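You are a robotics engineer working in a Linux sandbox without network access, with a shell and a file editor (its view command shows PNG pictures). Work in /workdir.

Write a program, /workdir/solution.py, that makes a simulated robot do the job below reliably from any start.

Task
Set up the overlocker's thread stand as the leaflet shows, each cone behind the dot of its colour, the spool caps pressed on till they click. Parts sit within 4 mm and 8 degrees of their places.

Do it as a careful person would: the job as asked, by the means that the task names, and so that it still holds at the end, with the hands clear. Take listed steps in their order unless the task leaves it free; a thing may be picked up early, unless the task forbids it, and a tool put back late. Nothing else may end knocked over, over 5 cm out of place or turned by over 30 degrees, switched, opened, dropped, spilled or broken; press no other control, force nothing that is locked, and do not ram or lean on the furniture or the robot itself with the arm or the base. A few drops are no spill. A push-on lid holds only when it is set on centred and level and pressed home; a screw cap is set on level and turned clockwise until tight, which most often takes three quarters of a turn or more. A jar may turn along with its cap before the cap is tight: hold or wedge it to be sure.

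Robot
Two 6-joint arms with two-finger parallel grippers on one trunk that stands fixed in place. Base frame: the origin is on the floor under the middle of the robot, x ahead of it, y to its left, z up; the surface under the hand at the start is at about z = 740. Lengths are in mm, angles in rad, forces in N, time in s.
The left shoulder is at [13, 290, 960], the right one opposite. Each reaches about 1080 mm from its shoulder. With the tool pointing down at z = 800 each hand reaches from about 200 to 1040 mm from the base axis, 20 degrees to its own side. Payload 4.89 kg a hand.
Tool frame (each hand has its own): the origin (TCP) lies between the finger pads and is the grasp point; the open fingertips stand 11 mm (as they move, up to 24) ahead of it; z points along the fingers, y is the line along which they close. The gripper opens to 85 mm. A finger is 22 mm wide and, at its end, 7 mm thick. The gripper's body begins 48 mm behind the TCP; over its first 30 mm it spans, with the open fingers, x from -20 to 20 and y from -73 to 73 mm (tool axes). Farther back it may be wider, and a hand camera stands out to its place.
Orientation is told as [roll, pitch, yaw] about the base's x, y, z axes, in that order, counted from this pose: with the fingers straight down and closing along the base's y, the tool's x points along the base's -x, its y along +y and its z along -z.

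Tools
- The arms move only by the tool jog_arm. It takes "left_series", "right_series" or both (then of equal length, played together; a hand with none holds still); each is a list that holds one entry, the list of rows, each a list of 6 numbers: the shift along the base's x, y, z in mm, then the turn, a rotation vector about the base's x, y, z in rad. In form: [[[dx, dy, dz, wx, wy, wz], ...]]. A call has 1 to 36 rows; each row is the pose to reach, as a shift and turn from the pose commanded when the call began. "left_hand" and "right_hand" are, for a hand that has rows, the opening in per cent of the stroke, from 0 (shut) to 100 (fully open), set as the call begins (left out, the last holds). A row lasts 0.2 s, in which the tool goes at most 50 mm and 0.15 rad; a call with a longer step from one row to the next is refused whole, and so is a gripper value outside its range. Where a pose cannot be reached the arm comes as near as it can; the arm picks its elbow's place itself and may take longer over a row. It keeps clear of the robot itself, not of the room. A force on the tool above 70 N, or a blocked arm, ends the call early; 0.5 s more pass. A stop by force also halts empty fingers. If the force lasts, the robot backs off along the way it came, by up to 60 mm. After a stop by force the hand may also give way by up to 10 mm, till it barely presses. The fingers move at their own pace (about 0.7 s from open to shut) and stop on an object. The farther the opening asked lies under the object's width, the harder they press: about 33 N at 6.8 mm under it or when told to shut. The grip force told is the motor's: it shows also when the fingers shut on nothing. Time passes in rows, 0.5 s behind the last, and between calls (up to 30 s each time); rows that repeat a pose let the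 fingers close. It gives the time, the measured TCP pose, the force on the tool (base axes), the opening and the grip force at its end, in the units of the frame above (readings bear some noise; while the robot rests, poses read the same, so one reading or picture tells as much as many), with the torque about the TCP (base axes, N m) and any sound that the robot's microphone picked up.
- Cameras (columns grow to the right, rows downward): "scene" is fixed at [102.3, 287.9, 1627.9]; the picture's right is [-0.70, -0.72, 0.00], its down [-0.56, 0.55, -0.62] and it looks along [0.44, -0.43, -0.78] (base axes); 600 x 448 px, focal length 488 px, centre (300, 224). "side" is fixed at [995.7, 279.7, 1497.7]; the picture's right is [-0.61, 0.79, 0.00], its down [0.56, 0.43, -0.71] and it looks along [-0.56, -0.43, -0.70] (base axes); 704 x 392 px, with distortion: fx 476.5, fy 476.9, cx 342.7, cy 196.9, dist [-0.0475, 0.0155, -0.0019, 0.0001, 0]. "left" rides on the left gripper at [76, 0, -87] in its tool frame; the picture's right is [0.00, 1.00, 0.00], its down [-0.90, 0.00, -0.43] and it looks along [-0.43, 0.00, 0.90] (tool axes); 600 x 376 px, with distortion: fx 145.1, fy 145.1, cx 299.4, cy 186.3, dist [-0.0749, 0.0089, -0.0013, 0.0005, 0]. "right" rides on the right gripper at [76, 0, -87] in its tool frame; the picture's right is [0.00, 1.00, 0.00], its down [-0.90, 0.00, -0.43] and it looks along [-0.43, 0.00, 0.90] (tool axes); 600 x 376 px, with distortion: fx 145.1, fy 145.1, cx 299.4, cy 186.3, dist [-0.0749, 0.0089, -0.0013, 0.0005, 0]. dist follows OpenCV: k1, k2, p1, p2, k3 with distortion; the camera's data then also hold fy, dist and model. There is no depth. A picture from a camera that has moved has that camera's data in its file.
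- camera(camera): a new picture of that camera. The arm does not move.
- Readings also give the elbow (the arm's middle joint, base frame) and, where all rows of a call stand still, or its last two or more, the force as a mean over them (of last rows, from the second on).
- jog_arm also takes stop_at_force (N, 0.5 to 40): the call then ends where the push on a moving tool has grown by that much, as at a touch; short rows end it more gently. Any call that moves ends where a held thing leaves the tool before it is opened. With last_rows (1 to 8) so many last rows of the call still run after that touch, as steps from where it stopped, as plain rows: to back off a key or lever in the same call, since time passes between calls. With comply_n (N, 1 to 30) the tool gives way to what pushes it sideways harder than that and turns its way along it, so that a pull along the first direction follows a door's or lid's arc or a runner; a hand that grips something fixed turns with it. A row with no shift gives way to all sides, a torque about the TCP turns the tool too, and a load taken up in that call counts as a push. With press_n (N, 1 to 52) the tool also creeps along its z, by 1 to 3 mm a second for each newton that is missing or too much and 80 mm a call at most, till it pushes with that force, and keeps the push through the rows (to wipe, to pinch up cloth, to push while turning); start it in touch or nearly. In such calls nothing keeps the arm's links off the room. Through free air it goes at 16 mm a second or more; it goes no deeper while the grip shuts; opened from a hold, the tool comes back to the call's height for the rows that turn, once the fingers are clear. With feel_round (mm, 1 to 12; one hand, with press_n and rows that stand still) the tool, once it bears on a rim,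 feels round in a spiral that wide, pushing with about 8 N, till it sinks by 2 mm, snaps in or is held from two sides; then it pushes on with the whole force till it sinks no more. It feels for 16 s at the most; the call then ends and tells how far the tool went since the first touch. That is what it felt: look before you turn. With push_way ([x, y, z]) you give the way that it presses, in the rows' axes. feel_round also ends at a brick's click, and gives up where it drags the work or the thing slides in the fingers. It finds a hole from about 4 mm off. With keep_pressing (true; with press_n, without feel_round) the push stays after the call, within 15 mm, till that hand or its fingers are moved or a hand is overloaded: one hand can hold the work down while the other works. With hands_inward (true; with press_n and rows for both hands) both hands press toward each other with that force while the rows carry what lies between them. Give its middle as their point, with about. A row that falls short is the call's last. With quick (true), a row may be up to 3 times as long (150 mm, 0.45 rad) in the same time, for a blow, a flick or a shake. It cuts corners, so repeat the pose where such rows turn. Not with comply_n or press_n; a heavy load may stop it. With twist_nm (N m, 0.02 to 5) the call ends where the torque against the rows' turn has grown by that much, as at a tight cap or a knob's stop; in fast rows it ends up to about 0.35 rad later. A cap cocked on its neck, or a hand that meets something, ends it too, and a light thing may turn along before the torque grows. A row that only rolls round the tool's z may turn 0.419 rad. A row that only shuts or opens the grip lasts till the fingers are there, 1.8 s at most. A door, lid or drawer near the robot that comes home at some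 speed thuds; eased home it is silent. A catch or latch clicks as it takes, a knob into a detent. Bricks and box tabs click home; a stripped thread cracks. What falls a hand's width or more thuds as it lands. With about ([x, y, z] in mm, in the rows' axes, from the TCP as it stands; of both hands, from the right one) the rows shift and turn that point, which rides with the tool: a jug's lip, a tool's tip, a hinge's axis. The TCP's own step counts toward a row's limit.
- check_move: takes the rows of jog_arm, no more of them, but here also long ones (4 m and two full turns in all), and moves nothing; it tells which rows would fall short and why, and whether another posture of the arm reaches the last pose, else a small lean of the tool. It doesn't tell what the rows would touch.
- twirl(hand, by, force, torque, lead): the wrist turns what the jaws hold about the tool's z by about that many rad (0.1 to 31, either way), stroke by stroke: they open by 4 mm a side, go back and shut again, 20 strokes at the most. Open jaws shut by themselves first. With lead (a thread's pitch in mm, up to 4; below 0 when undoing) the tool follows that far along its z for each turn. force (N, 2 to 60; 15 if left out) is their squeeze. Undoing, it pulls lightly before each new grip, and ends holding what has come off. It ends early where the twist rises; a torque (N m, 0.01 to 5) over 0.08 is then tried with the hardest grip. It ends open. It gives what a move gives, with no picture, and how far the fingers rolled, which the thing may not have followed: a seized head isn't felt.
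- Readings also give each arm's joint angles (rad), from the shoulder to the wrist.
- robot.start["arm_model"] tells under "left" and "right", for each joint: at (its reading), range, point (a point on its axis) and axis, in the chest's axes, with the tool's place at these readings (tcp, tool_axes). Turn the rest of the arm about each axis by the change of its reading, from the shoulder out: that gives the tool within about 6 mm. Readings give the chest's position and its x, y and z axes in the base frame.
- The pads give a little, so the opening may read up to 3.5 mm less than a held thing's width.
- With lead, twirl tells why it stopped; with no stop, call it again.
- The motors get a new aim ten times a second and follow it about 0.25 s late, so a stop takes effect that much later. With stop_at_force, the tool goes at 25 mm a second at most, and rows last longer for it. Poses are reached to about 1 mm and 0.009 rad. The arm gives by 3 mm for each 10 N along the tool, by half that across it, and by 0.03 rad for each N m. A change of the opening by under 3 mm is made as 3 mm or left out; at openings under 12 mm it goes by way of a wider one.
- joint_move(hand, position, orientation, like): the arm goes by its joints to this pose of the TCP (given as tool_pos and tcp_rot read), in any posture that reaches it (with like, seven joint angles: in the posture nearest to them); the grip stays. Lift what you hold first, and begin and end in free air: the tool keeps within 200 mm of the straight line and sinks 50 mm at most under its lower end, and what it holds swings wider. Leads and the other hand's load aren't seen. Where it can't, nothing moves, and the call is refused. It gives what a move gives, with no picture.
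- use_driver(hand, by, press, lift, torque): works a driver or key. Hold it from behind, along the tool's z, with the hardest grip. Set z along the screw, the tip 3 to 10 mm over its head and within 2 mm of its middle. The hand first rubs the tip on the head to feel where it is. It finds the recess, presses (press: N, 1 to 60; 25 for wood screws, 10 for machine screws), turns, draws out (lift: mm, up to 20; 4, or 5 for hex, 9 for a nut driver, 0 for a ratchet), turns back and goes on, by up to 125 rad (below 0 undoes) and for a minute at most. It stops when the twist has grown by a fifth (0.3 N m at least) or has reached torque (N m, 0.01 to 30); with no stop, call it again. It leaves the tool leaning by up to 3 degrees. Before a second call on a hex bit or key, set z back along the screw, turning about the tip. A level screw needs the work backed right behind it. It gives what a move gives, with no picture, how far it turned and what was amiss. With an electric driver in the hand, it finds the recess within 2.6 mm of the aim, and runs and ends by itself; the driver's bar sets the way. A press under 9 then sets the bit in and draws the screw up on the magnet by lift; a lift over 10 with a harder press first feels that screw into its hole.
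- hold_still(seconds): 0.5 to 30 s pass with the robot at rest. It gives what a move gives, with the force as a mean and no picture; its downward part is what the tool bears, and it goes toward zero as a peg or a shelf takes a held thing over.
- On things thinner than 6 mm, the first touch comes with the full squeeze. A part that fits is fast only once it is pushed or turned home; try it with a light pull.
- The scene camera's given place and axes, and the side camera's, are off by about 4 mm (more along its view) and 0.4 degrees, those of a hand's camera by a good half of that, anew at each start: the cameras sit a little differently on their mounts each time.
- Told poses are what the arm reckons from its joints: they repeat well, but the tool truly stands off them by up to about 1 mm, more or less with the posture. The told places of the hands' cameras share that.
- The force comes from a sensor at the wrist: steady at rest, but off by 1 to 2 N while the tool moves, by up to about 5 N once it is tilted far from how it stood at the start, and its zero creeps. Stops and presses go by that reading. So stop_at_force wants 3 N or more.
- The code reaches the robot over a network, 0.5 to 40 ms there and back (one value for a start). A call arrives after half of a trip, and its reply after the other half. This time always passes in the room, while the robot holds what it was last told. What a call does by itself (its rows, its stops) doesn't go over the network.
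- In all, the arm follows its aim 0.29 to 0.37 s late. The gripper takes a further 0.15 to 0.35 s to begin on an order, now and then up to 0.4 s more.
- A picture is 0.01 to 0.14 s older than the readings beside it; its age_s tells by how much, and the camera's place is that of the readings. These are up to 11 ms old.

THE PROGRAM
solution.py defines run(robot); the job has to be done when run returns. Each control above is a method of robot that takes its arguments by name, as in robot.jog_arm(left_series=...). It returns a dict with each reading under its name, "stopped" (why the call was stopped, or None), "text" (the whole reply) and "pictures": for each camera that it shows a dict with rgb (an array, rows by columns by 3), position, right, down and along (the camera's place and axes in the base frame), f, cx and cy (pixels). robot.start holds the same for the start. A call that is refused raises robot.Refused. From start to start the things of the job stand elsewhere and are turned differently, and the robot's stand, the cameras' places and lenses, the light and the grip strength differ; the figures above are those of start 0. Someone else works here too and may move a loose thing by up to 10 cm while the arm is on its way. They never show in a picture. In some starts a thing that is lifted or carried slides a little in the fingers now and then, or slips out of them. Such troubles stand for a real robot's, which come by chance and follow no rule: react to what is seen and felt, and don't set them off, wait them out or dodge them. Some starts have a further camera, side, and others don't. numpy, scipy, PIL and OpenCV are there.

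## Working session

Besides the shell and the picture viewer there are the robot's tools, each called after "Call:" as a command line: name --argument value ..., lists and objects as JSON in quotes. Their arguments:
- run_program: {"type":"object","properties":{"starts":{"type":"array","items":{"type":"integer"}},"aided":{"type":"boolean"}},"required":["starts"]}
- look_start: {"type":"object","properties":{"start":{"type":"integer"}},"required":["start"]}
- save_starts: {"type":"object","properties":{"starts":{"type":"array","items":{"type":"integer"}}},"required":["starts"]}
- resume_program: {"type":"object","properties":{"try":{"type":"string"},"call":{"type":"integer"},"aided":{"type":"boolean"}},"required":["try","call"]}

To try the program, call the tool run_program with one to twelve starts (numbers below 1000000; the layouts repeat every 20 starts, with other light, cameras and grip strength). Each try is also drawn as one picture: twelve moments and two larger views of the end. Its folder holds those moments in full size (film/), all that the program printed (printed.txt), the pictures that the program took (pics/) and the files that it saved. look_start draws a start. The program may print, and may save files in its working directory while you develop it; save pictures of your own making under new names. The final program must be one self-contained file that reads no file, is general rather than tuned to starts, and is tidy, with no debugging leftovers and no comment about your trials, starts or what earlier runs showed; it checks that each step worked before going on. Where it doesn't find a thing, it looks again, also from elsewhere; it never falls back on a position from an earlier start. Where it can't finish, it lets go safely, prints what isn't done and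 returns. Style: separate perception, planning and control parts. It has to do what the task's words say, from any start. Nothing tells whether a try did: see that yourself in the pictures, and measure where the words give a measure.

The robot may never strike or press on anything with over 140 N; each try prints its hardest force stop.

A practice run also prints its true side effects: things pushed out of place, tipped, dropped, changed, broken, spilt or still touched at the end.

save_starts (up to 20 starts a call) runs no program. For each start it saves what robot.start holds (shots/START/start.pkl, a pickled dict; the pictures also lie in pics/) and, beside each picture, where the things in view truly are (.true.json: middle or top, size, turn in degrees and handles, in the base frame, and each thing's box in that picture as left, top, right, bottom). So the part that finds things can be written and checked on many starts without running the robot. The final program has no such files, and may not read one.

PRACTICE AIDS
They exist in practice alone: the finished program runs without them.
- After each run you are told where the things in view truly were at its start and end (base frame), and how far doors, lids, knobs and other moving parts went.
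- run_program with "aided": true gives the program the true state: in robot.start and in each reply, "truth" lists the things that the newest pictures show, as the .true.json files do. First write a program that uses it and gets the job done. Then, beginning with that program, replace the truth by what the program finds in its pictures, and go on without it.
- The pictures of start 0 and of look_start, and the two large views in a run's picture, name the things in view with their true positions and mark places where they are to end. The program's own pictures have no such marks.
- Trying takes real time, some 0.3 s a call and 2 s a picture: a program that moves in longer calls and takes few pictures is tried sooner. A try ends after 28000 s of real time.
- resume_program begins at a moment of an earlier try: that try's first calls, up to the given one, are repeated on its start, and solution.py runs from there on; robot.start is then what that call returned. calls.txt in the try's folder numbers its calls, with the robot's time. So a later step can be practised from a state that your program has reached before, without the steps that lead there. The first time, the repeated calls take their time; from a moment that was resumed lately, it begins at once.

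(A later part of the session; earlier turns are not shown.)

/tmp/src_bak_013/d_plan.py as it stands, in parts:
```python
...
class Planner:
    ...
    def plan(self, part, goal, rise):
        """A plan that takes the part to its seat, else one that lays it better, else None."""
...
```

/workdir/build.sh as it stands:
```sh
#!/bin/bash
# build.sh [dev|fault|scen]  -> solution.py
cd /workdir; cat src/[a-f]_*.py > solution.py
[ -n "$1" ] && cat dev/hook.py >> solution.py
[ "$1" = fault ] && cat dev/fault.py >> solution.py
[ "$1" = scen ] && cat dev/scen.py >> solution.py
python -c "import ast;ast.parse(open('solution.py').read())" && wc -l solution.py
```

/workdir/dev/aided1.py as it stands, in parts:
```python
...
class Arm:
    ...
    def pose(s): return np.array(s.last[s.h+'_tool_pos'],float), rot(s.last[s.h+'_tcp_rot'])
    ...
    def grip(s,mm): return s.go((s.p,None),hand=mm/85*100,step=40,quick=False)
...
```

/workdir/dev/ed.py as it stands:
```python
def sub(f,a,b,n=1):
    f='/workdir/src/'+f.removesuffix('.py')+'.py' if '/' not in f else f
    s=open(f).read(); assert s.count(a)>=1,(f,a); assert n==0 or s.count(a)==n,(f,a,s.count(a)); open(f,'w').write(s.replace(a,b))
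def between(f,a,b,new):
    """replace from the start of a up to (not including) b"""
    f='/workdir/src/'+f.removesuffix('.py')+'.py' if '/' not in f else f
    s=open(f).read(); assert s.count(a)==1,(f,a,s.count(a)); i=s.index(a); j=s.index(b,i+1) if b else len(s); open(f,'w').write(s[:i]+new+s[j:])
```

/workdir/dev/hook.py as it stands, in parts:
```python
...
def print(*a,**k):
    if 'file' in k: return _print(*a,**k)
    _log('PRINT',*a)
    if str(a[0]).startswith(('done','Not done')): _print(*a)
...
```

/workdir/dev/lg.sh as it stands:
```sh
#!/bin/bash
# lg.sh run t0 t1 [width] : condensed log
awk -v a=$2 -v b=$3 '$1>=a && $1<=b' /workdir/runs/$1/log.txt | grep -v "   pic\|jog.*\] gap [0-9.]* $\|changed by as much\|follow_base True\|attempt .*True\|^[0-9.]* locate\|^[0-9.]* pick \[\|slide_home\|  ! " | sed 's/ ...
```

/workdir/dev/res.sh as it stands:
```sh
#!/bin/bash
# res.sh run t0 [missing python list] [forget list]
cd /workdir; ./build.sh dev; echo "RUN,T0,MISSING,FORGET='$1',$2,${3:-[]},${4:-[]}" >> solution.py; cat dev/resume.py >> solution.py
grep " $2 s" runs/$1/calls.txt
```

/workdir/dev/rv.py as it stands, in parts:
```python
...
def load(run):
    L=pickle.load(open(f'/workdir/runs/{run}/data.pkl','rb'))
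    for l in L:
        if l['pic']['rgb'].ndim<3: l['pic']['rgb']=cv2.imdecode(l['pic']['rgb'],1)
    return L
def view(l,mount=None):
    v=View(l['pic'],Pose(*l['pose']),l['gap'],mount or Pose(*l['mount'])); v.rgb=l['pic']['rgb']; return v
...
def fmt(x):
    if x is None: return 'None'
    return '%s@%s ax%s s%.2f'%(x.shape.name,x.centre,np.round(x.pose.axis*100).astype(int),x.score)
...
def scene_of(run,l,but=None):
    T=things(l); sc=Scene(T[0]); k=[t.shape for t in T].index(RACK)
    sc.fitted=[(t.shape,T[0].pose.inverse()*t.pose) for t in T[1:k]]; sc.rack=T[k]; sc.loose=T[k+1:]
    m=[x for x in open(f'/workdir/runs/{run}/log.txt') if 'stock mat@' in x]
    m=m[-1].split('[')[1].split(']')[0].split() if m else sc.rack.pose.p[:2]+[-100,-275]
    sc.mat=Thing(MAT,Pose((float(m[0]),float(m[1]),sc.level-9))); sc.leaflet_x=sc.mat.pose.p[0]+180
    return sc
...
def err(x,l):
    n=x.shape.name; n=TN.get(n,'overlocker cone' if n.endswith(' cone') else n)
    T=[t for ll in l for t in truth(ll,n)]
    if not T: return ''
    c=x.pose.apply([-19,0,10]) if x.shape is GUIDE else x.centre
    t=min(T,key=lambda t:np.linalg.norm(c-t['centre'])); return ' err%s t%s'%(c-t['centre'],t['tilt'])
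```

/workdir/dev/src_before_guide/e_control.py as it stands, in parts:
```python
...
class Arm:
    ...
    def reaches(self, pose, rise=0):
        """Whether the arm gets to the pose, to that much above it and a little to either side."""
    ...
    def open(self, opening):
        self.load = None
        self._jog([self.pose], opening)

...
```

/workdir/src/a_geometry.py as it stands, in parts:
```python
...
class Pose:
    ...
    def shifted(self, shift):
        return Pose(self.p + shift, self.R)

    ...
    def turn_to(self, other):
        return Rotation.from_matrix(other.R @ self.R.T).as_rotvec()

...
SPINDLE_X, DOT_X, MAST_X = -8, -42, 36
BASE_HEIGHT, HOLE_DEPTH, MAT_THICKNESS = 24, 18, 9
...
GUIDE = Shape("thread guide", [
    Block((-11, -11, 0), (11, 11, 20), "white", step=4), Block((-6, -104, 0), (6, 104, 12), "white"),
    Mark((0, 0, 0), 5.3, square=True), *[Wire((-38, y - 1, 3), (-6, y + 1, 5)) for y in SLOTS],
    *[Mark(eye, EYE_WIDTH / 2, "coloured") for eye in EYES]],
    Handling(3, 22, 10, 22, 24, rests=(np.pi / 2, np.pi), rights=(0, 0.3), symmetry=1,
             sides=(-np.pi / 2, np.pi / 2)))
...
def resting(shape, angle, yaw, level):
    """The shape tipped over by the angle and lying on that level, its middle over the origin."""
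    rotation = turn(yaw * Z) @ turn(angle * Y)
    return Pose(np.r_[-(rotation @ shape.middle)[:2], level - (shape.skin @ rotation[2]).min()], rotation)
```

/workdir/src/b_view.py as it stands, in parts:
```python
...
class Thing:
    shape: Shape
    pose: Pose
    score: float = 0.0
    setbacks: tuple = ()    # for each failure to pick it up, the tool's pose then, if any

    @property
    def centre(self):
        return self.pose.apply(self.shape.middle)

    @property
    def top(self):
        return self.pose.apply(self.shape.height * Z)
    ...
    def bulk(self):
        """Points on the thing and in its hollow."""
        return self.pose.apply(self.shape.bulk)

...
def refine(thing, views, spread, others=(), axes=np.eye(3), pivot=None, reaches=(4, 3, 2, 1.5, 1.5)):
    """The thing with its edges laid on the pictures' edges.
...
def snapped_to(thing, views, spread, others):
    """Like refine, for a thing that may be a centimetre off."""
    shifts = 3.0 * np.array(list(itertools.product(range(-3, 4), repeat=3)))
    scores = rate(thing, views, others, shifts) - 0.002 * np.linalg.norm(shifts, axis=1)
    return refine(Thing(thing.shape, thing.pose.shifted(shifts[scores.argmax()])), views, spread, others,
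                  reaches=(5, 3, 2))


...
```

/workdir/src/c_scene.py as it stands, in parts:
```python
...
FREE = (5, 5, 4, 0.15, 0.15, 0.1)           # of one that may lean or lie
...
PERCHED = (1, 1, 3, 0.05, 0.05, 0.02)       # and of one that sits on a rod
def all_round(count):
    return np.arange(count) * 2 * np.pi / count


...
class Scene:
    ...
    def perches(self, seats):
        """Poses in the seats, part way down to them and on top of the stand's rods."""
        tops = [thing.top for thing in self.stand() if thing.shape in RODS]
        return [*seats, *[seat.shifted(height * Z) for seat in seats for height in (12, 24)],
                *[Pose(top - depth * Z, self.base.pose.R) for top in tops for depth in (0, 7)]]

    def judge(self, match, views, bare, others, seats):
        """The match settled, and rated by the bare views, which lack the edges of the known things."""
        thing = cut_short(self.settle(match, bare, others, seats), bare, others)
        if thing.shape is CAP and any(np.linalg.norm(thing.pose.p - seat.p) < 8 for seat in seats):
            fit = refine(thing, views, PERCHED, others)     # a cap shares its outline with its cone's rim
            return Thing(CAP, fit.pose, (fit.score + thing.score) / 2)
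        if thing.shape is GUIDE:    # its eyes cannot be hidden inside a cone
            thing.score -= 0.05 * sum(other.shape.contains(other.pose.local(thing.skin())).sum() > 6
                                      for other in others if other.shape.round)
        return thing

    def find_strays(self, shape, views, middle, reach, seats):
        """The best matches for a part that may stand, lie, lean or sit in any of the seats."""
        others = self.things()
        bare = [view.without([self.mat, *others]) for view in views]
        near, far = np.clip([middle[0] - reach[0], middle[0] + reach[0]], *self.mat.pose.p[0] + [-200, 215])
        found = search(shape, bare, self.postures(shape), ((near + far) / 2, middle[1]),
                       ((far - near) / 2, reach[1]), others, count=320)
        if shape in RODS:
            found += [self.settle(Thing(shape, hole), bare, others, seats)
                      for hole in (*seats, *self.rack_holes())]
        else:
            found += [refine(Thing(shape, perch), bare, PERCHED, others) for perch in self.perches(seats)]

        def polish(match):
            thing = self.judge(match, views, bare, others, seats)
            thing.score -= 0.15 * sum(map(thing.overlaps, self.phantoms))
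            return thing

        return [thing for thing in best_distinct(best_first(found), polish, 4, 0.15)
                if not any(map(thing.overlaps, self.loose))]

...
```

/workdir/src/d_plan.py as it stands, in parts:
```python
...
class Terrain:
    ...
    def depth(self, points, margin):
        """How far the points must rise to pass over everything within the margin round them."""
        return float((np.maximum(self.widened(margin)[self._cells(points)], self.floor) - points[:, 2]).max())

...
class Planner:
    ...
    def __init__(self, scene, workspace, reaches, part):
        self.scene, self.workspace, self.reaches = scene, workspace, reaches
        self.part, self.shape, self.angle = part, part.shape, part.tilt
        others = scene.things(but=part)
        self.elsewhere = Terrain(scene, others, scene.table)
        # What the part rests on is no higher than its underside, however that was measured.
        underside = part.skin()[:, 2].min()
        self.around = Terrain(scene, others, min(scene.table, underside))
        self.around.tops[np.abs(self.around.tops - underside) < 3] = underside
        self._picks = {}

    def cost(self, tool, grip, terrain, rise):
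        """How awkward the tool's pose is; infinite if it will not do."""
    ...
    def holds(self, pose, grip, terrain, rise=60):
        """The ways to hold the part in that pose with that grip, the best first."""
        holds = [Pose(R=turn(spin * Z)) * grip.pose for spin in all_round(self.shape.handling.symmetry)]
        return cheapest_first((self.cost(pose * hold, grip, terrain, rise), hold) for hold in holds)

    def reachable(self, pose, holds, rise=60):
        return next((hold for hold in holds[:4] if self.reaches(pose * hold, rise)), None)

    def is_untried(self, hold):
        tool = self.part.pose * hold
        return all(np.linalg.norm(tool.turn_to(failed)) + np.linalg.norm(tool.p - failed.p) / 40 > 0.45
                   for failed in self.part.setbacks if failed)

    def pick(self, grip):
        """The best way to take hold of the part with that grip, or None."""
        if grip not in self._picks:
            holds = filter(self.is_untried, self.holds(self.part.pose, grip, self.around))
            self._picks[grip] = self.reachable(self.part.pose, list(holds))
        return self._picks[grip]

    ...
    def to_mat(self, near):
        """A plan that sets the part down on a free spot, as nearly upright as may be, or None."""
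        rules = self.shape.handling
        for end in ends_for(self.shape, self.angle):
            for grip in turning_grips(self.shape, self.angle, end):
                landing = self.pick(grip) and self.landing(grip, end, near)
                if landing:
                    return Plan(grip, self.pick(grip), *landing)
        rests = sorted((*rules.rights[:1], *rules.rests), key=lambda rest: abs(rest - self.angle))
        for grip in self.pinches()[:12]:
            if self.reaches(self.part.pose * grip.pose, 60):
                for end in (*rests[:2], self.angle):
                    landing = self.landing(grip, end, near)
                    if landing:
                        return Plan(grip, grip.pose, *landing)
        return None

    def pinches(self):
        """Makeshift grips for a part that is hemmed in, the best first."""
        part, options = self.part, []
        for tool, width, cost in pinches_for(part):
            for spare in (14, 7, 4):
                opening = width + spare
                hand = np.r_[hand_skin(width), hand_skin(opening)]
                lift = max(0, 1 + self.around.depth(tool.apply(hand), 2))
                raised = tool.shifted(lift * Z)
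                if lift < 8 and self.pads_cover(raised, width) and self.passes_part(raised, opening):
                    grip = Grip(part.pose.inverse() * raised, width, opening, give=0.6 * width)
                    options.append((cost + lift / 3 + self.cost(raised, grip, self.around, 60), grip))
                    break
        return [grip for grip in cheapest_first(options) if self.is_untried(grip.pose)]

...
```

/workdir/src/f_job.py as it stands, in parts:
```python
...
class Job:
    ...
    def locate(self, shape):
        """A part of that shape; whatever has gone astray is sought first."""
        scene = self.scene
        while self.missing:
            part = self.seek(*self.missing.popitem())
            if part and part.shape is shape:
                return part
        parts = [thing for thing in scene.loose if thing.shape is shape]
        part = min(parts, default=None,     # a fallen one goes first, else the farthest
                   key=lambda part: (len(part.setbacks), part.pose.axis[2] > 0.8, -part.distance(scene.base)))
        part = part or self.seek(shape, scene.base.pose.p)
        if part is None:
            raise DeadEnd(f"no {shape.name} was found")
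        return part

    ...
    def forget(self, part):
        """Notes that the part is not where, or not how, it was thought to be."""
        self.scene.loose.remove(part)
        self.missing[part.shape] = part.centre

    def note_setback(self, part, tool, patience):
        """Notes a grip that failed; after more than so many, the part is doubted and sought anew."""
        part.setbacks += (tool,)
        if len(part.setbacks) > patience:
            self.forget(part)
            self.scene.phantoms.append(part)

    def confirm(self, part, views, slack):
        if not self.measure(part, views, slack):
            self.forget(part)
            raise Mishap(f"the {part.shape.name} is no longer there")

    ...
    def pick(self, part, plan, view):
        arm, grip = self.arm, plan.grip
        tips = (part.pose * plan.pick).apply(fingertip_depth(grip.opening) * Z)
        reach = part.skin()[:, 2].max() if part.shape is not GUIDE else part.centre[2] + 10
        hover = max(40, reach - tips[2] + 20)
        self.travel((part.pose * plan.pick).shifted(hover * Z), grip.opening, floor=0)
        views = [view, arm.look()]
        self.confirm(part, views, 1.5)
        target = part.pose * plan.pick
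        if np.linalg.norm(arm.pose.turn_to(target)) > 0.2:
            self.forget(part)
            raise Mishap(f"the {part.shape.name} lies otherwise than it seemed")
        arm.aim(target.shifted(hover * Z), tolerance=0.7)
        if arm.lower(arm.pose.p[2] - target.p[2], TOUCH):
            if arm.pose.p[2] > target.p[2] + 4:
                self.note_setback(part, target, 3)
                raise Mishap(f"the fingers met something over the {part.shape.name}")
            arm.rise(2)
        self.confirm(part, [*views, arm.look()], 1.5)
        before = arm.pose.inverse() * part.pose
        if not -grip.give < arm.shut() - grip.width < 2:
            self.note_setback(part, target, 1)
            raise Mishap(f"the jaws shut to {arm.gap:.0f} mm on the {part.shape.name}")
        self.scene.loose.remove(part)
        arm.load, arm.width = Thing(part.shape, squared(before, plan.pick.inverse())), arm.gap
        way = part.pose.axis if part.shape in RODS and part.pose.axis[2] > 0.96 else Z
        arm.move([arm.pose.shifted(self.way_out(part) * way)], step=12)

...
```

```bash
cd /workdir && dev/lg.sh 037_start425 1050 1300 220 | head -70
```

```text
1061.5 find_strays -> [thread guide@[565.1 -42.1 783.3] ax[4 1 -100] s0.47 (err [0.1 -0. 1.2] tilt 180)]
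1086.2 examine -> thread guide@[564.7 -42.6 783. ] ax[0 0 -100] s0.39 (err [-0.3 -0.5 0. ] tilt 180)
1119.5 measure [thread guide@[564.7 -42.3 783.3] ax[0 0 -100] s0.49 (err [-0.3 -0.2 0.3] tilt 180)] -> True
1119.5 to_seat -> None
1119.5 landing -> [P[-55.3 -32. -7.3] z[71 0 71] y[0 100 0], P[394.7 -49.1 760.5] z[100 0 0] y[0 100 0]]
1119.5 to_mat -> Plan lean 2.36 above False w 11 give 3.5 spot P[394.7 -49.1 760.5] z[100 0 0] y[0 100 0]
1124.9 jog l 24 [617.5, -77.2, 966.9] [-0.097, 0.684, -0.147] F [0.9, -0.4, -3.1] gap 27.3 ['left hand out of reach, approached as far as the arm can: row 16 (row 16: joint 3 at its end (1 is at the shoulder); short by 5
1124.9 PRINT thread guide at +0: a move was refused: row 3 steps farther than a row can; nothing moved
1132.3 measure [thread guide@[564.6 -42.7 783.5] ax[0 0 -100] s0.49 (err [-0.4 -0.6 0.5] tilt 180)] -> True
1132.3 to_seat -> None
1132.3 landing -> [P[-55.3 -32. -7.3] z[71 0 71] y[0 100 0], P[394.7 -49.1 760.5] z[100 0 0] y[0 100 0]]
1132.3 to_mat -> Plan lean 2.36 above False w 11 give 3.5 spot P[394.7 -49.1 760.5] z[100 0 0] y[0 100 0]
1137.6 jog l 24 [617.5, -77.6, 967.0] [-0.105, 0.682, -0.159] F [0.5, -0.4, -2.7] gap 27.3 ['left hand out of reach, approached as far as the arm can: row 16 (row 16: joint 3 at its end (1 is at the shoulder); short by 6
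1137.6 PRINT thread guide at +0: a move was refused: row 3 steps farther than a row can; nothing moved
1144.8 measure [thread guide@[565. -42.5 783.4] ax[0 0 -100] s0.49 (err [0. -0.3 0.4] tilt 180)] -> True
1144.8 to_seat -> None
1144.8 landing -> [P[-55.3 -32. -7.3] z[71 0 71] y[0 100 0], P[394.7 -49.1 760.5] z[100 0 0] y[0 100 0]]
1144.8 to_mat -> Plan lean 2.36 above False w 11 give 3.5 spot P[394.7 -49.1 760.5] z[100 0 0] y[0 100 0]
1150.1 jog l 23 [617.4, -77.5, 966.3] [-0.094, 0.688, -0.132] F [0.9, 0.6, -3.1] gap 27.3 ['left hand out of reach, approached as far as the arm can: row 15 (row 15: joint 3 at its end (1 is at the shoulder); short by 6.
1150.1 PRINT thread guide at +0: a move was refused: row 3 steps farther than a row can; nothing moved
1157.5 measure [thread guide@[564.9 -42.7 783.1] ax[4 0 -100] s0.55 (err [-0.1 -0.6 0.7] tilt 180)] -> True
1157.5 to_seat -> None
1157.5 landing -> [P[-55.3 -32. -7.3] z[71 0 71] y[0 100 0], P[394.7 -49.1 760.5] z[100 0 0] y[0 100 0]]
1157.5 to_mat -> Plan lean 2.36 above False w 11 give 3.5 spot P[394.7 -49.1 760.5] z[100 0 0] y[0 100 0]
1162.8 jog l 22 [617.2, -74.4, 959.8] [-0.043, 0.71, -0.061] F [0.5, -0.2, -2.3] gap 27.3 ['left hand out of reach, approached as far as the arm can: row 16 (row 16: joint 3 at its end (1 is at the shoulder); short by 3.
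1164.3 measure [thread guide@[564.7 -42.6 783. ] ax[0 0 -100] s0.55 (err [-0.3 -0.5 0. ] tilt 180)] -> True
1167.3 measure [thread guide@[564.8 -42.4 782.8] ax[0 0 -100] s0.57 (err [-0.2 -0.3 -0.2] tilt 180)] -> True
1172.6 jog l 14 [618.4, -73.5, 937.0] [-0.005, 0.749, 0.002] F [0.5, -0.5, -3.2] gap 11.3 ['left hand out of reach, approached as far as the arm can: row 13 (row 13: joint 3 at its end (1 is at the shoulder); short by 10
1175.2 jog l 26 [616.6, -73.2, 947.4] [-0.007, 0.745, 0.011] F [0.8, -0.2, -3.3] gap 11.3 ['left hand out of reach, approached as far as the arm can: row 1 (row 1: joint 3 at its end (1 is at the shoulder); short by 10.0
1175.2 PRINT thread guide at +0: a move was refused: row 1 steps farther than a row can; nothing moved
1195.5 find_strays -> [thread guide@[564.7 -41.7 790.4] ax[9 -2 100] s0.52 (err [1.6 -0.6 8.6] tilt 162)]
1221.0 examine -> thread guide@[563.3 -41.5 785.9] ax[-25 1 -97] s0.40 (err [-0.3 -0.5 1.3] tilt 162)
1254.2 measure [thread guide@[563.1 -41.3 787.9] ax[-27 2 -96] s0.53 (err [-0.6 -0.2 2.8] tilt 162)] -> True
1254.2 to_seat -> None
1254.2 landing -> [P[-55.3 96. -7.3] z[71 0 71] y[0 100 0], P[394.7 -49.1 760.5] z[100 0 0] y[0 100 0]]
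1254.2 to_mat -> Plan lean 2.36 above False w 11 give 3.5 spot P[394.7 -49.1 760.5] z[100 0 0] y[0 100 0]
1260.0 jog l 29 [617.1, 32.4, 1006.5] [-0.155, 0.902, -0.211] F [0.5, -1.1, -2.9] gap 27.3 ['left hand out of reach, approached as far as the arm can: row 18 (row 18: joint 3 at its end (1 is at the shoulder); short by 7
1260.0 PRINT thread guide at +0: a move was refused: row 1 steps farther than a row can; nothing moved
1267.8 measure [thread guide@[563. -41.4 787.9] ax[-29 2 -96] s0.52 (err [-0.8 -0.4 2.4] tilt 162)] -> True
1267.8 to_seat -> None
1267.8 landing -> [P[-55.3 96. -7.3] z[71 0 71] y[0 100 0], P[394.7 -49.1 760.5] z[100 0 0] y[0 100 0]]
1267.8 to_mat -> Plan lean 2.36 above False w 11 give 3.5 spot P[394.7 -49.1 760.5] z[100 0 0] y[0 100 0]
1273.4 jog l 28 [617.1, 29.5, 1005.5] [-0.17, 0.892, -0.234] F [0.5, -1.1, -2.5] gap 27.3 ['left hand out of reach, approached as far as the arm can: row 17 (row 17: joint 3 at its end (1 is at the shoulder); short by 7.
1273.4 PRINT thread guide at +0: a move was refused: row 1 steps farther than a row can; nothing moved
1281.2 measure [thread guide@[563.1 -41.4 787.7] ax[-28 2 -96] s0.51 (err [-0.7 -0.3 2.3] tilt 162)] -> True
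1281.2 to_seat -> None
1281.2 landing -> [P[-55.3 96. -7.3] z[71 0 71] y[0 100 0], P[394.7 -49.1 760.5] z[100 0 0] y[0 100 0]]
1281.2 to_mat -> Plan lean 2.36 above False w 11 give 3.5 spot P[394.7 -49.1 760.5] z[100 0 0] y[0 100 0]
1286.6 jog l 28 [617.4, 29.9, 1005.7] [-0.169, 0.892, -0.231] F [-0.2, -0.6, -3.3] gap 27.3 ['left hand out of reach, approached as far as the arm can: row 17 (row 17: joint 3 at its end (1 is at the shoulder); short by 
1286.6 PRINT thread guide at +0: a move was refused: row 1 steps farther than a row can; nothing moved
1294.2 measure [thread guide@[562.8 -41.3 788.1] ax[-29 2 -96] s0.52 (err [-1. -0.3 2.7] tilt 162)] -> True
1294.2 to_seat -> None
1294.2 landing -> [P[-55.3 96. -7.3] z[71 0 71] y[0 100 0], P[394.7 -49.1 760.5] z[100 0 0] y[0 100 0]]
1294.2 to_mat -> Plan lean 2.36 above False w 11 give 3.5 spot P[394.7 -49.1 760.5] z[100 0 0] y[0 100 0]
1300.0 jog l 28 [617.3, 29.9, 1005.4] [-0.178, 0.892, -0.239] F [-0.2, -0.9, -2.5] gap 27.3 ['left hand out of reach, approached as far as the arm can: row 17 (row 17: joint 3 at its end (1 is at the shoulder); short by 
1300.0 PRINT thread guide at +0: a move was refused: row 1 steps farther than a row can; nothing moved
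```

```bash
cd /workdir && cat > tmp/e.py <<'E'
exec(open('/workdir/dev/ed.py').read())
sub('d_plan','''        self._picks = {}
''','''        self.lift = max(60, 25 + self.around.depth(part.bulk(), 9))     # till it is over its neighbours
        self._picks = {}
''')
sub('d_plan','''            holds = filter(self.is_untried, self.holds(self.part.pose, grip, self.around))
            self._picks[grip] = self.reachable(self.part.pose, list(holds))
''','''            holds = filter(self.is_untried, self.holds(self.part.pose, grip, self.around, self.lift))
            self._picks[grip] = self.reachable(self.part.pose, list(holds), self.lift)
''')
sub('d_plan','if self.reaches(self.part.pose * grip.pose, 60):','if self.reaches(self.part.pose * grip.pose, self.lift):')
sub('d_plan','self.cost(raised, grip, self.around, 60)','self.cost(raised, grip, self.around, self.lift)')
between('f_job','''    def note_setback(''','''    def confirm(''','''    def doubt(self, part, patience):
        """After more than so many failed grips, the part is doubted and sought anew."""
        if len(part.setbacks) > patience:
            self.forget(part)
            self.scene.phantoms.append(part)

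''')
sub('f_job','self.note_setback(part, target, 3)','self.doubt(part, 3)')
sub('f_job','self.note_setback(part, target, 1)','self.doubt(part, 1)')
sub('f_job','''        arm, grip = self.arm, plan.grip
''','''        arm, grip = self.arm, plan.grip
        part.setbacks += (part.pose * plan.pick,)
''')
sub('b_view','setbacks: tuple = ()    # for each failure to pick it up, the tool\'s pose then, if any','tries: tuple = ()   # for each try to pick it up, the tool\'s pose then, if any')
for f in ('d_plan','f_job'): sub(f,'.setbacks','.tries',0)
sub('d_plan','''np.linalg.norm(tool.turn_to(failed)) + np.linalg.norm(tool.p - failed.p) / 40 > 0.45
                   for failed in self.part.tries if failed)''','''np.linalg.norm(tool.turn_to(tried)) + np.linalg.norm(tool.p - tried.p) / 40 > 0.45
                   for tried in self.part.tries if tried)''')
E
python tmp/e.py; grep -n "setbacks\|note_setback" -r src dev/*.py; dev/res.sh 036_start425 1053.2 "[('thread guide',(570,-40,950))]"
```

```text
2364 solution.py
638 1053.2 s jog_arm
639 1053.2 s camera
```

Call:
resume_program --try "036_start425" --call 639 --aided true

```text
start 425: the program ran to its end; ended at 1236 s after 85 calls; force stops 0; side effects: none; picture: runs/038_start425/film.png
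truly, at the start (base frame, mm): thread stand base middle [545.0, -40.0, 761.0], turned -90.0 degrees; spindle middle [595.0, 325.0, 797.0], turned -90.0 degrees; cone holder middle [327.0, -301.0, 760.0], turned 73.0 degrees; overlocker cone middle [395.0, 170.0, 782.0], turned -90.0 degrees; spindle middle [595.0, 280.0, 797.0], turned -90.0 degrees; cone holder middle [606.0, -390.0, 762.0], turned 78.0 degrees; overlocker cone middle [482.0, 236.0, 782.0], turned 127.0 degrees; spindle middle [595.0, 235.0, 797.0], turned -90.0 degrees; cone holder middle [369.0, -386.0, 762.0], turned -26.0 degrees; overlocker cone middle [506.0, 145.0, 782.0], turned 43.0 degrees; spindle middle [595.0, 190.0, 797.0], turned -90.0 degrees; cone holder middle [497.0, -361.0, 762.0], turned 121.0 degrees; overlocker cone middle [395.0, 260.0, 782.0], turned -90.0 degrees; square mast middle [595.0, 145.0, 824.0], turned -90.0 degrees; thread guide middle [401.0, -40.0, 759.0], turned -90.0 degrees; spool cap middle [550.0, -240.0, 760.0], turned -90.0 degrees
truly, at the end (base frame, mm): thread stand base middle [545.0, -40.0, 761.0], turned -90.0 degrees; overlocker cone middle [535.0, 56.0, 810.0], turned -143.0 degrees; overlocker cone middle [536.0, -8.0, 810.0], turned 128.0 degrees; cone holder middle [537.0, 57.0, 786.0], turned 7.0 degrees; overlocker cone middle [537.0, -72.0, 810.0], turned 14.0 degrees; overlocker cone middle [536.0, -136.0, 810.0], turned -90.0 degrees; square mast middle [581.0, -40.0, 830.0], turned -90.0 degrees; thread guide middle [561.0, -40.0, 899.0], turned -90.0 degrees; spool cap middle [537.0, -136.0, 848.0], turned -83.0 degrees; spool cap middle [537.0, -8.0, 848.0], turned -120.0 degrees; spool cap middle [537.0, -72.0, 848.0], turned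 -90.0 degrees; spool cap middle [537.0, 56.0, 848.0], turned -120.0 degrees; spindle block middle [595.0, 235.0, 757.0], turned -90.0 degrees
done 18/18 clock 1236 cpu 58 calls 85 pics 23 taps {}
```

```bash
cd /workdir && dev/lg.sh 038_start425 1050 1500 220 | head -60
```

```text
1061.5 find_strays -> [thread guide@[565.3 -42.2 783.9] ax[8 2 -100] s0.50 (err [0.2 -0.1 2.4] tilt 180)]
1086.9 examine -> thread guide@[564.6 -42.6 783.2] ax[0 0 -100] s0.39 (err [-0.4 -0.5 0.2] tilt 180)
1120.1 measure [thread guide@[564.9 -42.4 783.3] ax[0 0 -100] s0.49 (err [-0.1 -0.3 0.3] tilt 180)] -> True
1120.1 to_seat -> None
1120.1 landing -> [P[-55.3 32. -7.3] z[71 0 71] y[0 100 0], P[394.7 -49.1 760.5] z[100 0 0] y[0 100 0]]
1120.1 to_mat -> Plan lean 2.36 above False w 11 give 3.5 spot P[394.7 -49.1 760.5] z[100 0 0] y[0 100 0]
1126.9 measure [thread guide@[564.8 -42.5 783.5] ax[0 0 -100] s0.57 (err [-0.2 -0.4 0.5] tilt 180)] -> True
1129.7 measure [thread guide@[564.9 -42.6 782.9] ax[0 0 -100] s0.58 (err [-0.1 -0.5 -0.1] tilt 180)] -> True
1160.2 examine -> thread guide@[404.8 -49.5 760.3] ax[100 0 0] s0.72 (err [-0.2 0.5 0.3] tilt 90)
1160.2 set_down [P[-55.3 32. -7.3] z[71 0 71] y[0 100 0], P[394.7 -49.1 760.5] z[100 0 0] y[0 100 0], 27] -> None
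1160.2 attempt [thread guide at +0] -> False
1166.2 measure [thread guide@[404.5 -49.8 760.3] ax[100 0 0] s0.78 (err [-0.4 0.2 0.3] tilt 90)] -> True
1166.2 to_seat -> None
1166.2 landing -> [P[-57.3 -96. 12.9] z[83 0 -56] y[0 100 0], P[401.7 -49.1 752.7] z[30 0 96] y[0 100 0]]
1166.2 to_mat -> Plan lean 0.98 above False w 11 give 3.5 spot P[401.7 -49.1 752.7] z[30 0 96] y[0 100 0]
1172.3 measure [thread guide@[404.8 -49.5 761. ] ax[100 -1 0] s0.66 (err [-0.1 0.5 1. ] tilt 90)] -> True
1175.2 measure [thread guide@[405. -49.5 761.3] ax[100 -1 0] s0.62 (err [0. 0.5 1.3] tilt 90)] -> True
1203.2 examine -> thread guide@[402.3 -48.5 759.1] ax[0 0 100] s0.78 (err [-0.7 0.2 0.1] tilt 0)
1203.2 set_down [P[-57.3 -96. 12.9] z[83 0 -56] y[0 100 0], P[401.7 -49.1 752.7] z[30 0 96] y[0 100 0], 27] -> None
1203.2 attempt [thread guide at +0] -> False
1209.3 measure [thread guide@[402.5 -48.5 759.4] ax[0 0 100] s0.82 (err [-0.5 0.3 0.4] tilt 0)] -> True
1209.3 to_seat -> Plan lean 0.00 above True w 22 give 3.5 spot None
1212.2 measure [thread guide@[402.5 -48.6 759.5] ax[0 0 100] s0.81 (err [-0.5 0.2 0.5] tilt 0)] -> True
1215.1 measure [thread guide@[402.4 -48.6 759.6] ax[0 0 100] s0.81 (err [-0.6 0.1 0.6] tilt 0)] -> True
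1224.0 measure_load [View, thread guide@[580.8 -39.7 935.1] ax[0 0 100] s0.00 (err [0.8 0.2 1.1] tilt 0)] -> thread guide@[580.6 -39.7 936.3] ax[0 0 100] s0.57 (err [0.6 0.2 2.3] tilt 0)
1227.8 short 1.2 thread guide@[580.4 -40.2 900.7] ax[0 0 100] s0.00 (err [0.4 -0.3 1.7] tilt 0)
1230.6 check_seated [thread guide at +0] -> True
1236.3 PRINT done 18/18 clock 1236 58 calls 85 pics 23 taps {}
```

```bash
cd /workdir && for r in 030_start414 030_start401 025_start400; do t=$(grep "PRINT.*guide slipped" runs/$r/log.txt | tail -1 | cut -d' ' -f1); echo $r $t; grep "FAULT thread" runs/$r/log.txt; grep "   pic" runs/$r/log.txt | awk -v t=$t '$1>t' | head -1; done; dev/res.sh 036_start427 1006.0 "[('thread guide',(670,8,950))]"
```

```text
030_start414 947.4
941.3 PRINT FAULT thread guide row 17 of 21 [601.7, -60.2, 951.0]
954.5    pic 151
030_start401 808.5
802.2 PRINT FAULT thread guide row 17 of 24 [402.7, -89.4, 940.8]
815.5    pic 127
025_start400 2707.2
2700.7 PRINT FAULT thread guide row 19 of 24 [547.4, -140.2, 942.5]
2714.4    pic 393
2364 solution.py
609 1006.0 s jog_arm
610 1006.0 s camera
```

Call:
resume_program --try "036_start427" --call 610 --aided true

```text
start 427: the program ran to its end; ended at 1301 s after 124 calls; force stops 0; side effects: none; picture: runs/039_start427/film.png
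truly, at the start (base frame, mm): thread stand base middle [645.0, 10.0, 761.0], turned -90.0 degrees; spindle middle [695.0, 375.0, 797.0], turned -90.0 degrees; cone holder middle [558.0, -246.0, 762.0], turned 10.0 degrees; overlocker cone middle [495.0, 220.0, 782.0], turned -90.0 degrees; spindle middle [695.0, 330.0, 797.0], turned -90.0 degrees; cone holder middle [474.0, -257.0, 762.0], turned 100.0 degrees; overlocker cone middle [585.0, 300.0, 782.0], turned -90.0 degrees; spindle middle [695.0, 285.0, 797.0], turned -90.0 degrees; cone holder middle [738.0, -359.0, 762.0], turned -94.0 degrees; overlocker cone middle [595.0, 210.0, 782.0], turned -90.0 degrees; spindle middle [695.0, 240.0, 797.0], turned -90.0 degrees; cone holder middle [546.0, -367.0, 762.0], turned 169.0 degrees; overlocker cone middle [498.0, 324.0, 782.0], turned 8.0 degrees; square mast middle [695.0, 195.0, 824.0], turned -90.0 degrees; thread guide middle [501.0, 10.0, 759.0], turned -90.0 degrees; spool cap middle [650.0, -190.0, 760.0], turned -90.0 degrees
truly, at the end (base frame, mm): thread stand base middle [645.0, 10.0, 761.0], turned -90.0 degrees; spindle middle [637.0, -86.0, 803.0], turned -93.0 degrees; cone holder middle [636.0, -86.0, 786.0], turned 27.0 degrees; overlocker cone middle [635.0, 106.0, 810.0], turned -88.0 degrees; spindle middle [636.0, -22.0, 803.0], turned -89.0 degrees; cone holder middle [636.0, -22.0, 786.0], turned 87.0 degrees; overlocker cone middle [635.0, 43.0, 810.0], turned -81.0 degrees; spindle middle [636.0, 43.0, 803.0], turned -98.0 degrees; cone holder middle [636.0, 43.0, 786.0], turned -33.0 degrees; overlocker cone middle [635.0, -22.0, 810.0], turned -90.0 degrees; spindle middle [636.0, 106.0, 803.0], turned -86.0 degrees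; cone holder middle [636.0, 106.0, 786.0], turned -176.0 degrees; overlocker cone middle [635.0, -86.0, 810.0], turned 10.0 degrees; square mast middle [681.0, 10.0, 830.0], turned -90.0 degrees; thread guide middle [662.0, 10.0, 899.0], turned -90.0 degrees; spool cap middle [636.0, -86.0, 848.0], turned -60.0 degrees
done 18/18 clock 1301 cpu 109 calls 124 pics 32 taps {}
```

```bash
cd /workdir && dev/lg.sh 039_start427 1000 1500 200 | grep -v "measure\|to_seat -> None\|landing\|set_down" | head -40; dev/res.sh 030_start414 954.5 "[('thread guide',(601,-60,950))]"
```

```text
1013.9 find_strays -> [thread guide@[664.9 9. 783.4] ax[0 0 100] s0.36 (err [2.9 -1.1 4.4] tilt 159), thread guide@[796.4 -121.2 751.6] ax[-100 -2 0] s0.22 (err [115.4 -131.2 -8.4] tilt 159)]
1038.4 examine -> thread guide@[667.5 9.2 782.4] ax[0 0 100] s0.30 (err [5.5 -1. 3.4] tilt 159)
1086.2 to_mat -> None
1101.1 to_mat -> None
1101.1 in_the_way [thread guide@[667.1 9.5 783.3] ax[0 0 100] s0.45 (err [5.1 -0.7 4.3] tilt 159)] -> []
1101.1 shove -> [P[674.1 -118. 802. ] z[-36 15 -92] y[39 92 0], [26.6 63.7 0. ]]
1116.1 make_room [thread guide@[667.1 9.5 783.3] ax[0 0 100] s0.45 (err [1.1 -12.7 0.3] tilt 179)] -> None
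1116.1 attempt [thread guide at +0] -> False
1125.8 find_strays -> [thread guide@[667.1 22.7 783.1] ax[0 0 -100] s0.40 (err [1.1 0. 0.1] tilt 179)]
1151.7 examine -> thread guide@[666.7 22.8 783.6] ax[0 0 -100] s0.33 (err [0.7 0.2 0.6] tilt 179)
1184.8 to_mat -> Plan lean 2.55 above False w 11 give 3.5 spot P[495.7 20. 760.5] z[100 0 0] y[0 100 0]
1224.3 examine -> thread guide@[505.5 22.4 760.6] ax[100 0 0] s0.71 (err [0.5 -0.6 0.6] tilt 90)
1224.3 attempt [thread guide at +0] -> False
1230.3 to_mat -> Plan lean 0.98 above False w 11 give 3.5 spot P[502.7 20. 752.8] z[30 0 96] y[0 100 0]
1267.2 examine -> thread guide@[504.4 19.9 759.3] ax[0 0 100] s0.75 (err [1.4 -0.2 0.3] tilt 0)
1267.2 attempt [thread guide at +0] -> False
1273.0 check right hand would fall short: row 4, 5, 6, 7, 8 (row 4: joint 6 at its end (1 is at the shoulder); short by 14.0 mm and 1.222 rad; another posture of the arm reaches the last pose)
1273.0 to_seat -> Plan lean 0.00 above True w 22 give 3.5 spot None
1293.0 short -0.1 thread guide@[682.9 9.8 899.3] ax[0 1 100] s0.00 (err [0.9 -0.3 0.3] tilt 0)
1295.5 check_seated [thread guide at +0] -> True
1301.4 PRINT done 18/18 clock 1301 109 calls 124 pics 32 taps {}
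2364 solution.py
602 954.5 s jog_arm
603 954.5 s camera
```

Call:
resume_program --try "030_start414" --call 603 --aided true

```text
start 414: the program ran to its end; ended at 1611 s after 238 calls; force stops 0; side effects: none; picture: runs/040_start414/film.png
truly, at the start (base frame, mm): thread stand base middle [570.0, -59.0, 761.0], turned -88.0 degrees; spindle middle [648.0, 320.0, 797.0], turned -90.0 degrees; cone holder middle [540.0, -403.0, 762.0], turned -122.0 degrees; overlocker cone middle [447.0, 166.0, 782.0], turned -90.0 degrees; spindle middle [647.0, 275.0, 797.0], turned -90.0 degrees; cone holder middle [406.0, -391.0, 762.0], turned 41.0 degrees; overlocker cone middle [573.0, 250.0, 782.0], turned -59.0 degrees; spindle middle [647.0, 230.0, 797.0], turned -90.0 degrees; cone holder middle [377.0, -286.0, 760.0], turned -176.0 degrees; overlocker cone middle [547.0, 156.0, 782.0], turned -90.0 degrees; spindle middle [647.0, 185.0, 797.0], turned -90.0 degrees; cone holder middle [702.0, -381.0, 762.0], turned -5.0 degrees; overlocker cone middle [438.0, 251.0, 782.0], turned -47.0 degrees; square mast middle [647.0, 140.0, 824.0], turned -90.0 degrees; thread guide middle [451.0, -44.0, 759.0], turned -90.0 degrees; spool cap middle [600.0, -245.0, 760.0], turned -90.0 degrees
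truly, at the end (base frame, mm): thread stand base middle [570.0, -59.0, 761.0], turned -88.0 degrees; spindle middle [564.0, -156.0, 803.0], turned -96.0 degrees; cone holder middle [562.0, -92.0, 786.0], turned -115.0 degrees; overlocker cone middle [556.0, 36.0, 810.0], turned -90.0 degrees; spindle middle [561.0, -92.0, 803.0], turned -91.0 degrees; cone holder middle [557.0, 36.0, 786.0], turned 41.0 degrees; overlocker cone middle [559.0, -28.0, 810.0], turned -59.0 degrees; spindle middle [560.0, -28.0, 803.0], turned -92.0 degrees; cone holder middle [564.0, -156.0, 786.0], turned -99.0 degrees; overlocker cone middle [561.0, -92.0, 810.0], turned -91.0 degrees; spindle middle [558.0, 36.0, 803.0], turned -98.0 degrees; cone holder middle [560.0, -28.0, 786.0], turned 55.0 degrees; overlocker cone middle [563.0, -157.0, 810.0], turned -46.0 degrees; square mast middle [609.0, -58.0, 830.0], turned -88.0 degrees; thread guide middle [604.0, -59.0, 778.0], turned -88.0 degrees; spool cap middle [562.0, -157.0, 848.0], turned -77.0 degrees
Not done: thread guide at +0 mm along the base
done 17/18 clock 1611 cpu 348 calls 238 pics 72 taps {}
```

```bash
cd /workdir && dev/lg.sh 040_start414 950 2500 200 | grep -v "measure\|to_seat -> None\|landing\|set_down" | head -40; dev/res.sh 030_start401 815.5 "[('thread guide',(402,-89,940))]"
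```

```text
962.6 find_strays -> []
987.5 find_strays -> []
1014.0 find_strays -> [thread guide@[351.4 -124.4 760.3] ax[-95 0 32] s0.25 (err [-246.6 -65.6 0.3] tilt 151), thread guide@[758.6 -118.6 751.4] ax[-97 26 0] s0.16 (err [154.6 -59.6 -7.6] tilt 151)]
1048.0 examine -> thread guide@[344.7 -120.8 767.4] ax[-100 1 -2] s0.26 (err [-258.8 -61.8 -29.6] tilt 151)
1086.0 examine -> thread guide@[772.4 -119.5 751.4] ax[98 -20 0] s0.24 (err [168.4 -60.5 -7.6] tilt 151)
1119.9 find_strays -> []
1144.5 find_strays -> []
1172.5 find_strays -> []
1172.5 PRINT thread guide at +0: no thread guide was found
1196.9 find_strays -> []
1220.7 find_strays -> []
1247.4 find_strays -> []
1247.4 PRINT thread guide at +0: no thread guide was found
1270.5 find_strays -> []
1294.4 find_strays -> []
1321.0 find_strays -> []
1321.0 PRINT thread guide at +0: no thread guide was found
1344.2 find_strays -> []
1368.7 find_strays -> []
1396.1 find_strays -> [thread guide@[385.3 4. 782. ] ax[-97 1 24] s0.24 (err [-214. 63.3 22.5] tilt 151)]
1429.0 examine -> thread guide@[367.4 -5.3 760. ] ax[-98 9 19] s0.12 (err [-240.4 51.7 -36.5] tilt 151)
1429.0 PRINT thread guide at +0: no thread guide was found
1463.2 find_strays -> []
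1487.0 find_strays -> []
1514.7 find_strays -> []
1514.7 PRINT thread guide at +0: no thread guide was found
1538.7 find_strays -> []
1563.5 find_strays -> []
1591.1 find_strays -> []
1591.1 PRINT thread guide at +0: no thread guide was found
1610.6 PRINT Not done: thread guide at +0
1610.6 PRINT done 17/18 clock 1611 348 calls 238 pics 72 taps {}
2364 solution.py
509 815.5 s jog_arm
510 815.5 s camera
```

```bash
cd /workdir && cat > tmp/e.py <<'E'
exec(open('/workdir/dev/ed.py').read())
sub('c_scene','''            found += [refine(Thing(shape, perch), bare, PERCHED, others) for perch in self.perches(seats)]
''','''            found += [refine(Thing(shape, perch), bare, PERCHED, others) for perch in self.perches(seats)]
        if shape is GUIDE:
            found += [snapped_to(Thing(shape, pose), bare, FREE, others) for pose in self.behind_cones()]
''')
sub('c_scene','''    def judge(self''','''    def behind_cones(self):
        """Poses of a guide that has fallen between the cones and the mast, where it is half hidden."""
        return [self.base.pose * resting(GUIDE, roll, yaw, BASE_HEIGHT).shifted((MAST_X - 16) * X)
                for roll in all_round(12)[:8] for yaw in (0, np.pi)]

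    def judge(self''')
E
python tmp/e.py; cat > tmp/t.py <<'E'
exec(open('/workdir/dev/rv.py').read())
for run,i0 in (('036_start425',158),('036_start427',151),('036_start439',213),('030_start414',151),('025_start400',393),('030_start401',127))[int(sys.argv[1])::2]:
    L=load(run); sc=scene_of(run,L[i0]); V=[view(L[i]) for i in (i0,i0+1,i0+2)]
    t0=time.time()
    F=sc.find_strays(GUIDE,V,sc.base.pose.p[:2]+[20,0],(170,220),[])
    print(run,'%.0f'%(time.time()-t0),*['\n  '+fmt(f)+err(f,L[i0:i0+3]) for f in F])
E
export OMP_NUM_THREADS=1 OPENBLAS_NUM_THREADS=1; python tmp/t.py 0 & python tmp/t.py 1; wait
```

```text
036_start427 16 
  thread guide@[666.4   8.8 791.9] ax[18 -1 98] s0.42 err[ 4.1 -1.4  9.4] t159 
  thread guide@[ 796.6 -123.7  751.9] ax[-100    0    0] s0.16 err[ 115.6 -133.7   -8.1] t159
030_start414 15 
  thread guide@[588.4 -59.9 788.1] ax[-43  -3 -90] s0.41 err[ 1.5 -0.6  1.8] t151
030_start401 15 
  thread guide@[345.6 -90.4 759.7] ax[   9    0 -100] s0.60 err[-0.5  0.5 -1.5] t172 
  thread guide@[345.6 -89.7 782.7] ax[  0   0 100] s0.45 err[-0.4  1.2 19.7] t172
036_start425 16 
  thread guide@[565.3 -42.4 783.7] ax[   8    1 -100] s0.55 err[ 0.2 -0.3  2.3] t180
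036_start439 16 
  thread guide@[814. -42. 790.] ax[  7 -14 -99] s0.44 err[-0.1 -0.2  2.3] t172
025_start400 15 
  thread guide@[ 566.8 -140.   787.2] ax[100  -1   3] s0.42 err[-1.9 -0.8  0.2] t93
```

```bash
cd /workdir && dev/res.sh 030_start414 954.5 "[('thread guide',(601,-60,950))]"
```

```text
2371 solution.py
602 954.5 s jog_arm
603 954.5 s camera
```

Call:
resume_program --try "030_start414" --call 603 --aided true

```text
start 414: the program ran to its end; ended at 1201 s after 115 calls; force stops 0; side effects: none; picture: runs/041_start414/film.png
truly, at the start (base frame, mm): thread stand base middle [570.0, -59.0, 761.0], turned -88.0 degrees; spindle middle [648.0, 320.0, 797.0], turned -90.0 degrees; cone holder middle [540.0, -403.0, 762.0], turned -122.0 degrees; overlocker cone middle [447.0, 166.0, 782.0], turned -90.0 degrees; spindle middle [647.0, 275.0, 797.0], turned -90.0 degrees; cone holder middle [406.0, -391.0, 762.0], turned 41.0 degrees; overlocker cone middle [573.0, 250.0, 782.0], turned -59.0 degrees; spindle middle [647.0, 230.0, 797.0], turned -90.0 degrees; cone holder middle [377.0, -286.0, 760.0], turned -176.0 degrees; overlocker cone middle [547.0, 156.0, 782.0], turned -90.0 degrees; spindle middle [647.0, 185.0, 797.0], turned -90.0 degrees; cone holder middle [702.0, -381.0, 762.0], turned -5.0 degrees; overlocker cone middle [438.0, 251.0, 782.0], turned -47.0 degrees; square mast middle [647.0, 140.0, 824.0], turned -90.0 degrees; thread guide middle [451.0, -44.0, 759.0], turned -90.0 degrees; spool cap middle [600.0, -245.0, 760.0], turned -90.0 degrees
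truly, at the end (base frame, mm): thread stand base middle [570.0, -59.0, 761.0], turned -88.0 degrees; overlocker cone middle [557.0, 36.0, 810.0], turned -90.0 degrees; cone holder middle [557.0, 36.0, 786.0], turned 41.0 degrees; overlocker cone middle [559.0, -27.0, 810.0], turned -59.0 degrees; overlocker cone middle [561.0, -92.0, 810.0], turned -91.0 degrees; overlocker cone middle [563.0, -157.0, 810.0], turned -46.0 degrees; square mast middle [605.0, -58.0, 830.0], turned -88.0 degrees; thread guide middle [586.0, -59.0, 899.0], turned -88.0 degrees; spool cap middle [563.0, -157.0, 848.0], turned -77.0 degrees; spool cap middle [559.0, -28.0, 848.0], turned -106.0 degrees; spool cap middle [561.0, -92.0, 848.0], turned -106.0 degrees; spool cap middle [558.0, 36.0, 848.0], turned -92.0 degrees; spindle block middle [647.0, 230.0, 757.0], turned -90.0 degrees
done 18/18 clock 1201 cpu 72 calls 115 pics 29 taps {}
```

```bash
cd /workdir && dev/lg.sh 041_start414 950 2500 200 | grep -v "measure\|to_seat -> None\|landing\|set_down" | head -40; dev/res.sh 030_start401 815.5 "[('thread guide',(402,-89,940))]"
```

```text
962.5 find_strays -> [thread guide@[588.4 -59.7 788.5] ax[-45 -2 -90] s0.39 (err [1.4 -0.4 2. ] tilt 151)]
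988.9 examine -> thread guide@[588.4 -59.9 787.6] ax[-42 -3 -91] s0.40 (err [1.6 -0.6 1.6] tilt 151)
1021.9 to_mat -> Plan lean 2.95 above False w 11 give 3.5 spot P[435.3 -53.6 769.4] z[0 0 -100] y[0 -100 0]
1075.1 examine -> thread guide@[435.5 -55.2 759.3] ax[0 0 -100] s0.69 (err [0.5 -0.9 0.3] tilt 180)
1075.1 attempt [thread guide at +0] -> False
1086.7 to_mat -> Plan lean 2.36 above False w 11 give 3.5 spot P[425.3 -53.6 760.4] z[100 0 0] y[0 100 0]
1127.0 examine -> thread guide@[438.4 -52. 760.1] ax[100 -3 0] s0.68 (err [0.4 -1. 0.1] tilt 90)
1127.0 attempt [thread guide at +0] -> False
1132.9 to_mat -> Plan lean 0.98 above False w 11 give 3.5 spot P[432.3 -53.6 752.7] z[30 0 96] y[0 100 0]
1169.3 examine -> thread guide@[434.5 -52.7 759.2] ax[0 0 100] s0.71 (err [0.5 -0.8 0.2] tilt 0)
1169.3 attempt [thread guide at +0] -> False
1175.1 check right hand would fall short: row 4, 5, 6, 7, 8 (row 4: joint 6 at its end (1 is at the shoulder); short by 5.0 mm and 1.134 rad; another posture of the arm reaches the last pose)
1175.1 to_seat -> Plan lean 0.00 above True w 22 give 3.5 spot None
1192.9 short 0.5 thread guide@[607.4 -58.8 900.1] ax[0 0 100] s0.00 (err [1.4 -0.4 1.1] tilt 0)
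1195.6 check_seated [thread guide at +0] -> True
1201.2 PRINT done 18/18 clock 1201 72 calls 115 pics 29 taps {}
2371 solution.py
509 815.5 s jog_arm
510 815.5 s camera
```

Call:
resume_program --try "030_start401" --call 510 --aided true

```text
start 401: the program ran to its end; ended at 1053 s after 140 calls; force stops 0; side effects: none; picture: runs/042_start401/film.png
truly, at the start (base frame, mm): thread stand base middle [445.0, -90.0, 761.0], turned -90.0 degrees; spindle middle [495.0, 275.0, 797.0], turned -90.0 degrees; cone holder middle [284.0, -304.0, 762.0], turned 149.0 degrees; overlocker cone middle [295.0, 120.0, 782.0], turned -90.0 degrees; spindle middle [495.0, 230.0, 797.0], turned -90.0 degrees; cone holder middle [236.0, -397.0, 762.0], turned 150.0 degrees; overlocker cone middle [385.0, 200.0, 782.0], turned -90.0 degrees; spindle middle [495.0, 185.0, 797.0], turned -90.0 degrees; cone holder middle [396.0, -389.0, 762.0], turned -1.0 degrees; overlocker cone middle [395.0, 110.0, 782.0], turned -90.0 degrees; spindle middle [495.0, 140.0, 797.0], turned -90.0 degrees; cone holder middle [526.0, -466.0, 762.0], turned 31.0 degrees; overlocker cone middle [295.0, 210.0, 782.0], turned -90.0 degrees; square mast middle [495.0, 95.0, 824.0], turned -90.0 degrees; thread guide middle [301.0, -90.0, 759.0], turned -90.0 degrees; spool cap middle [450.0, -290.0, 760.0], turned -90.0 degrees
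truly, at the end (base frame, mm): thread stand base middle [445.0, -90.0, 761.0], turned -90.0 degrees; spindle middle [437.0, -186.0, 803.0], turned -89.0 degrees; cone holder middle [437.0, -186.0, 786.0], turned 155.0 degrees; overlocker cone middle [438.0, 7.0, 810.0], turned -90.0 degrees; spindle middle [437.0, -122.0, 803.0], turned -89.0 degrees; cone holder middle [437.0, -58.0, 786.0], turned -136.0 degrees; overlocker cone middle [438.0, -58.0, 810.0], turned -90.0 degrees; spindle middle [437.0, -58.0, 803.0], turned -90.0 degrees; cone holder middle [437.0, -122.0, 786.0], turned -31.0 degrees; overlocker cone middle [438.0, -122.0, 810.0], turned -90.0 degrees; spindle middle [437.0, 6.0, 803.0], turned -89.0 degrees; cone holder middle [437.0, 6.0, 786.0], turned 8.0 degrees; overlocker cone middle [438.0, -186.0, 810.0], turned -90.0 degrees; square mast middle [481.0, -90.0, 830.0], turned -90.0 degrees; thread guide middle [461.0, -89.0, 899.0], turned -90.0 degrees; spool cap middle [437.0, -186.0, 848.0], turned -105.0 degrees
done 18/18 clock 1053 cpu 38 calls 140 pics 30 taps {}
```

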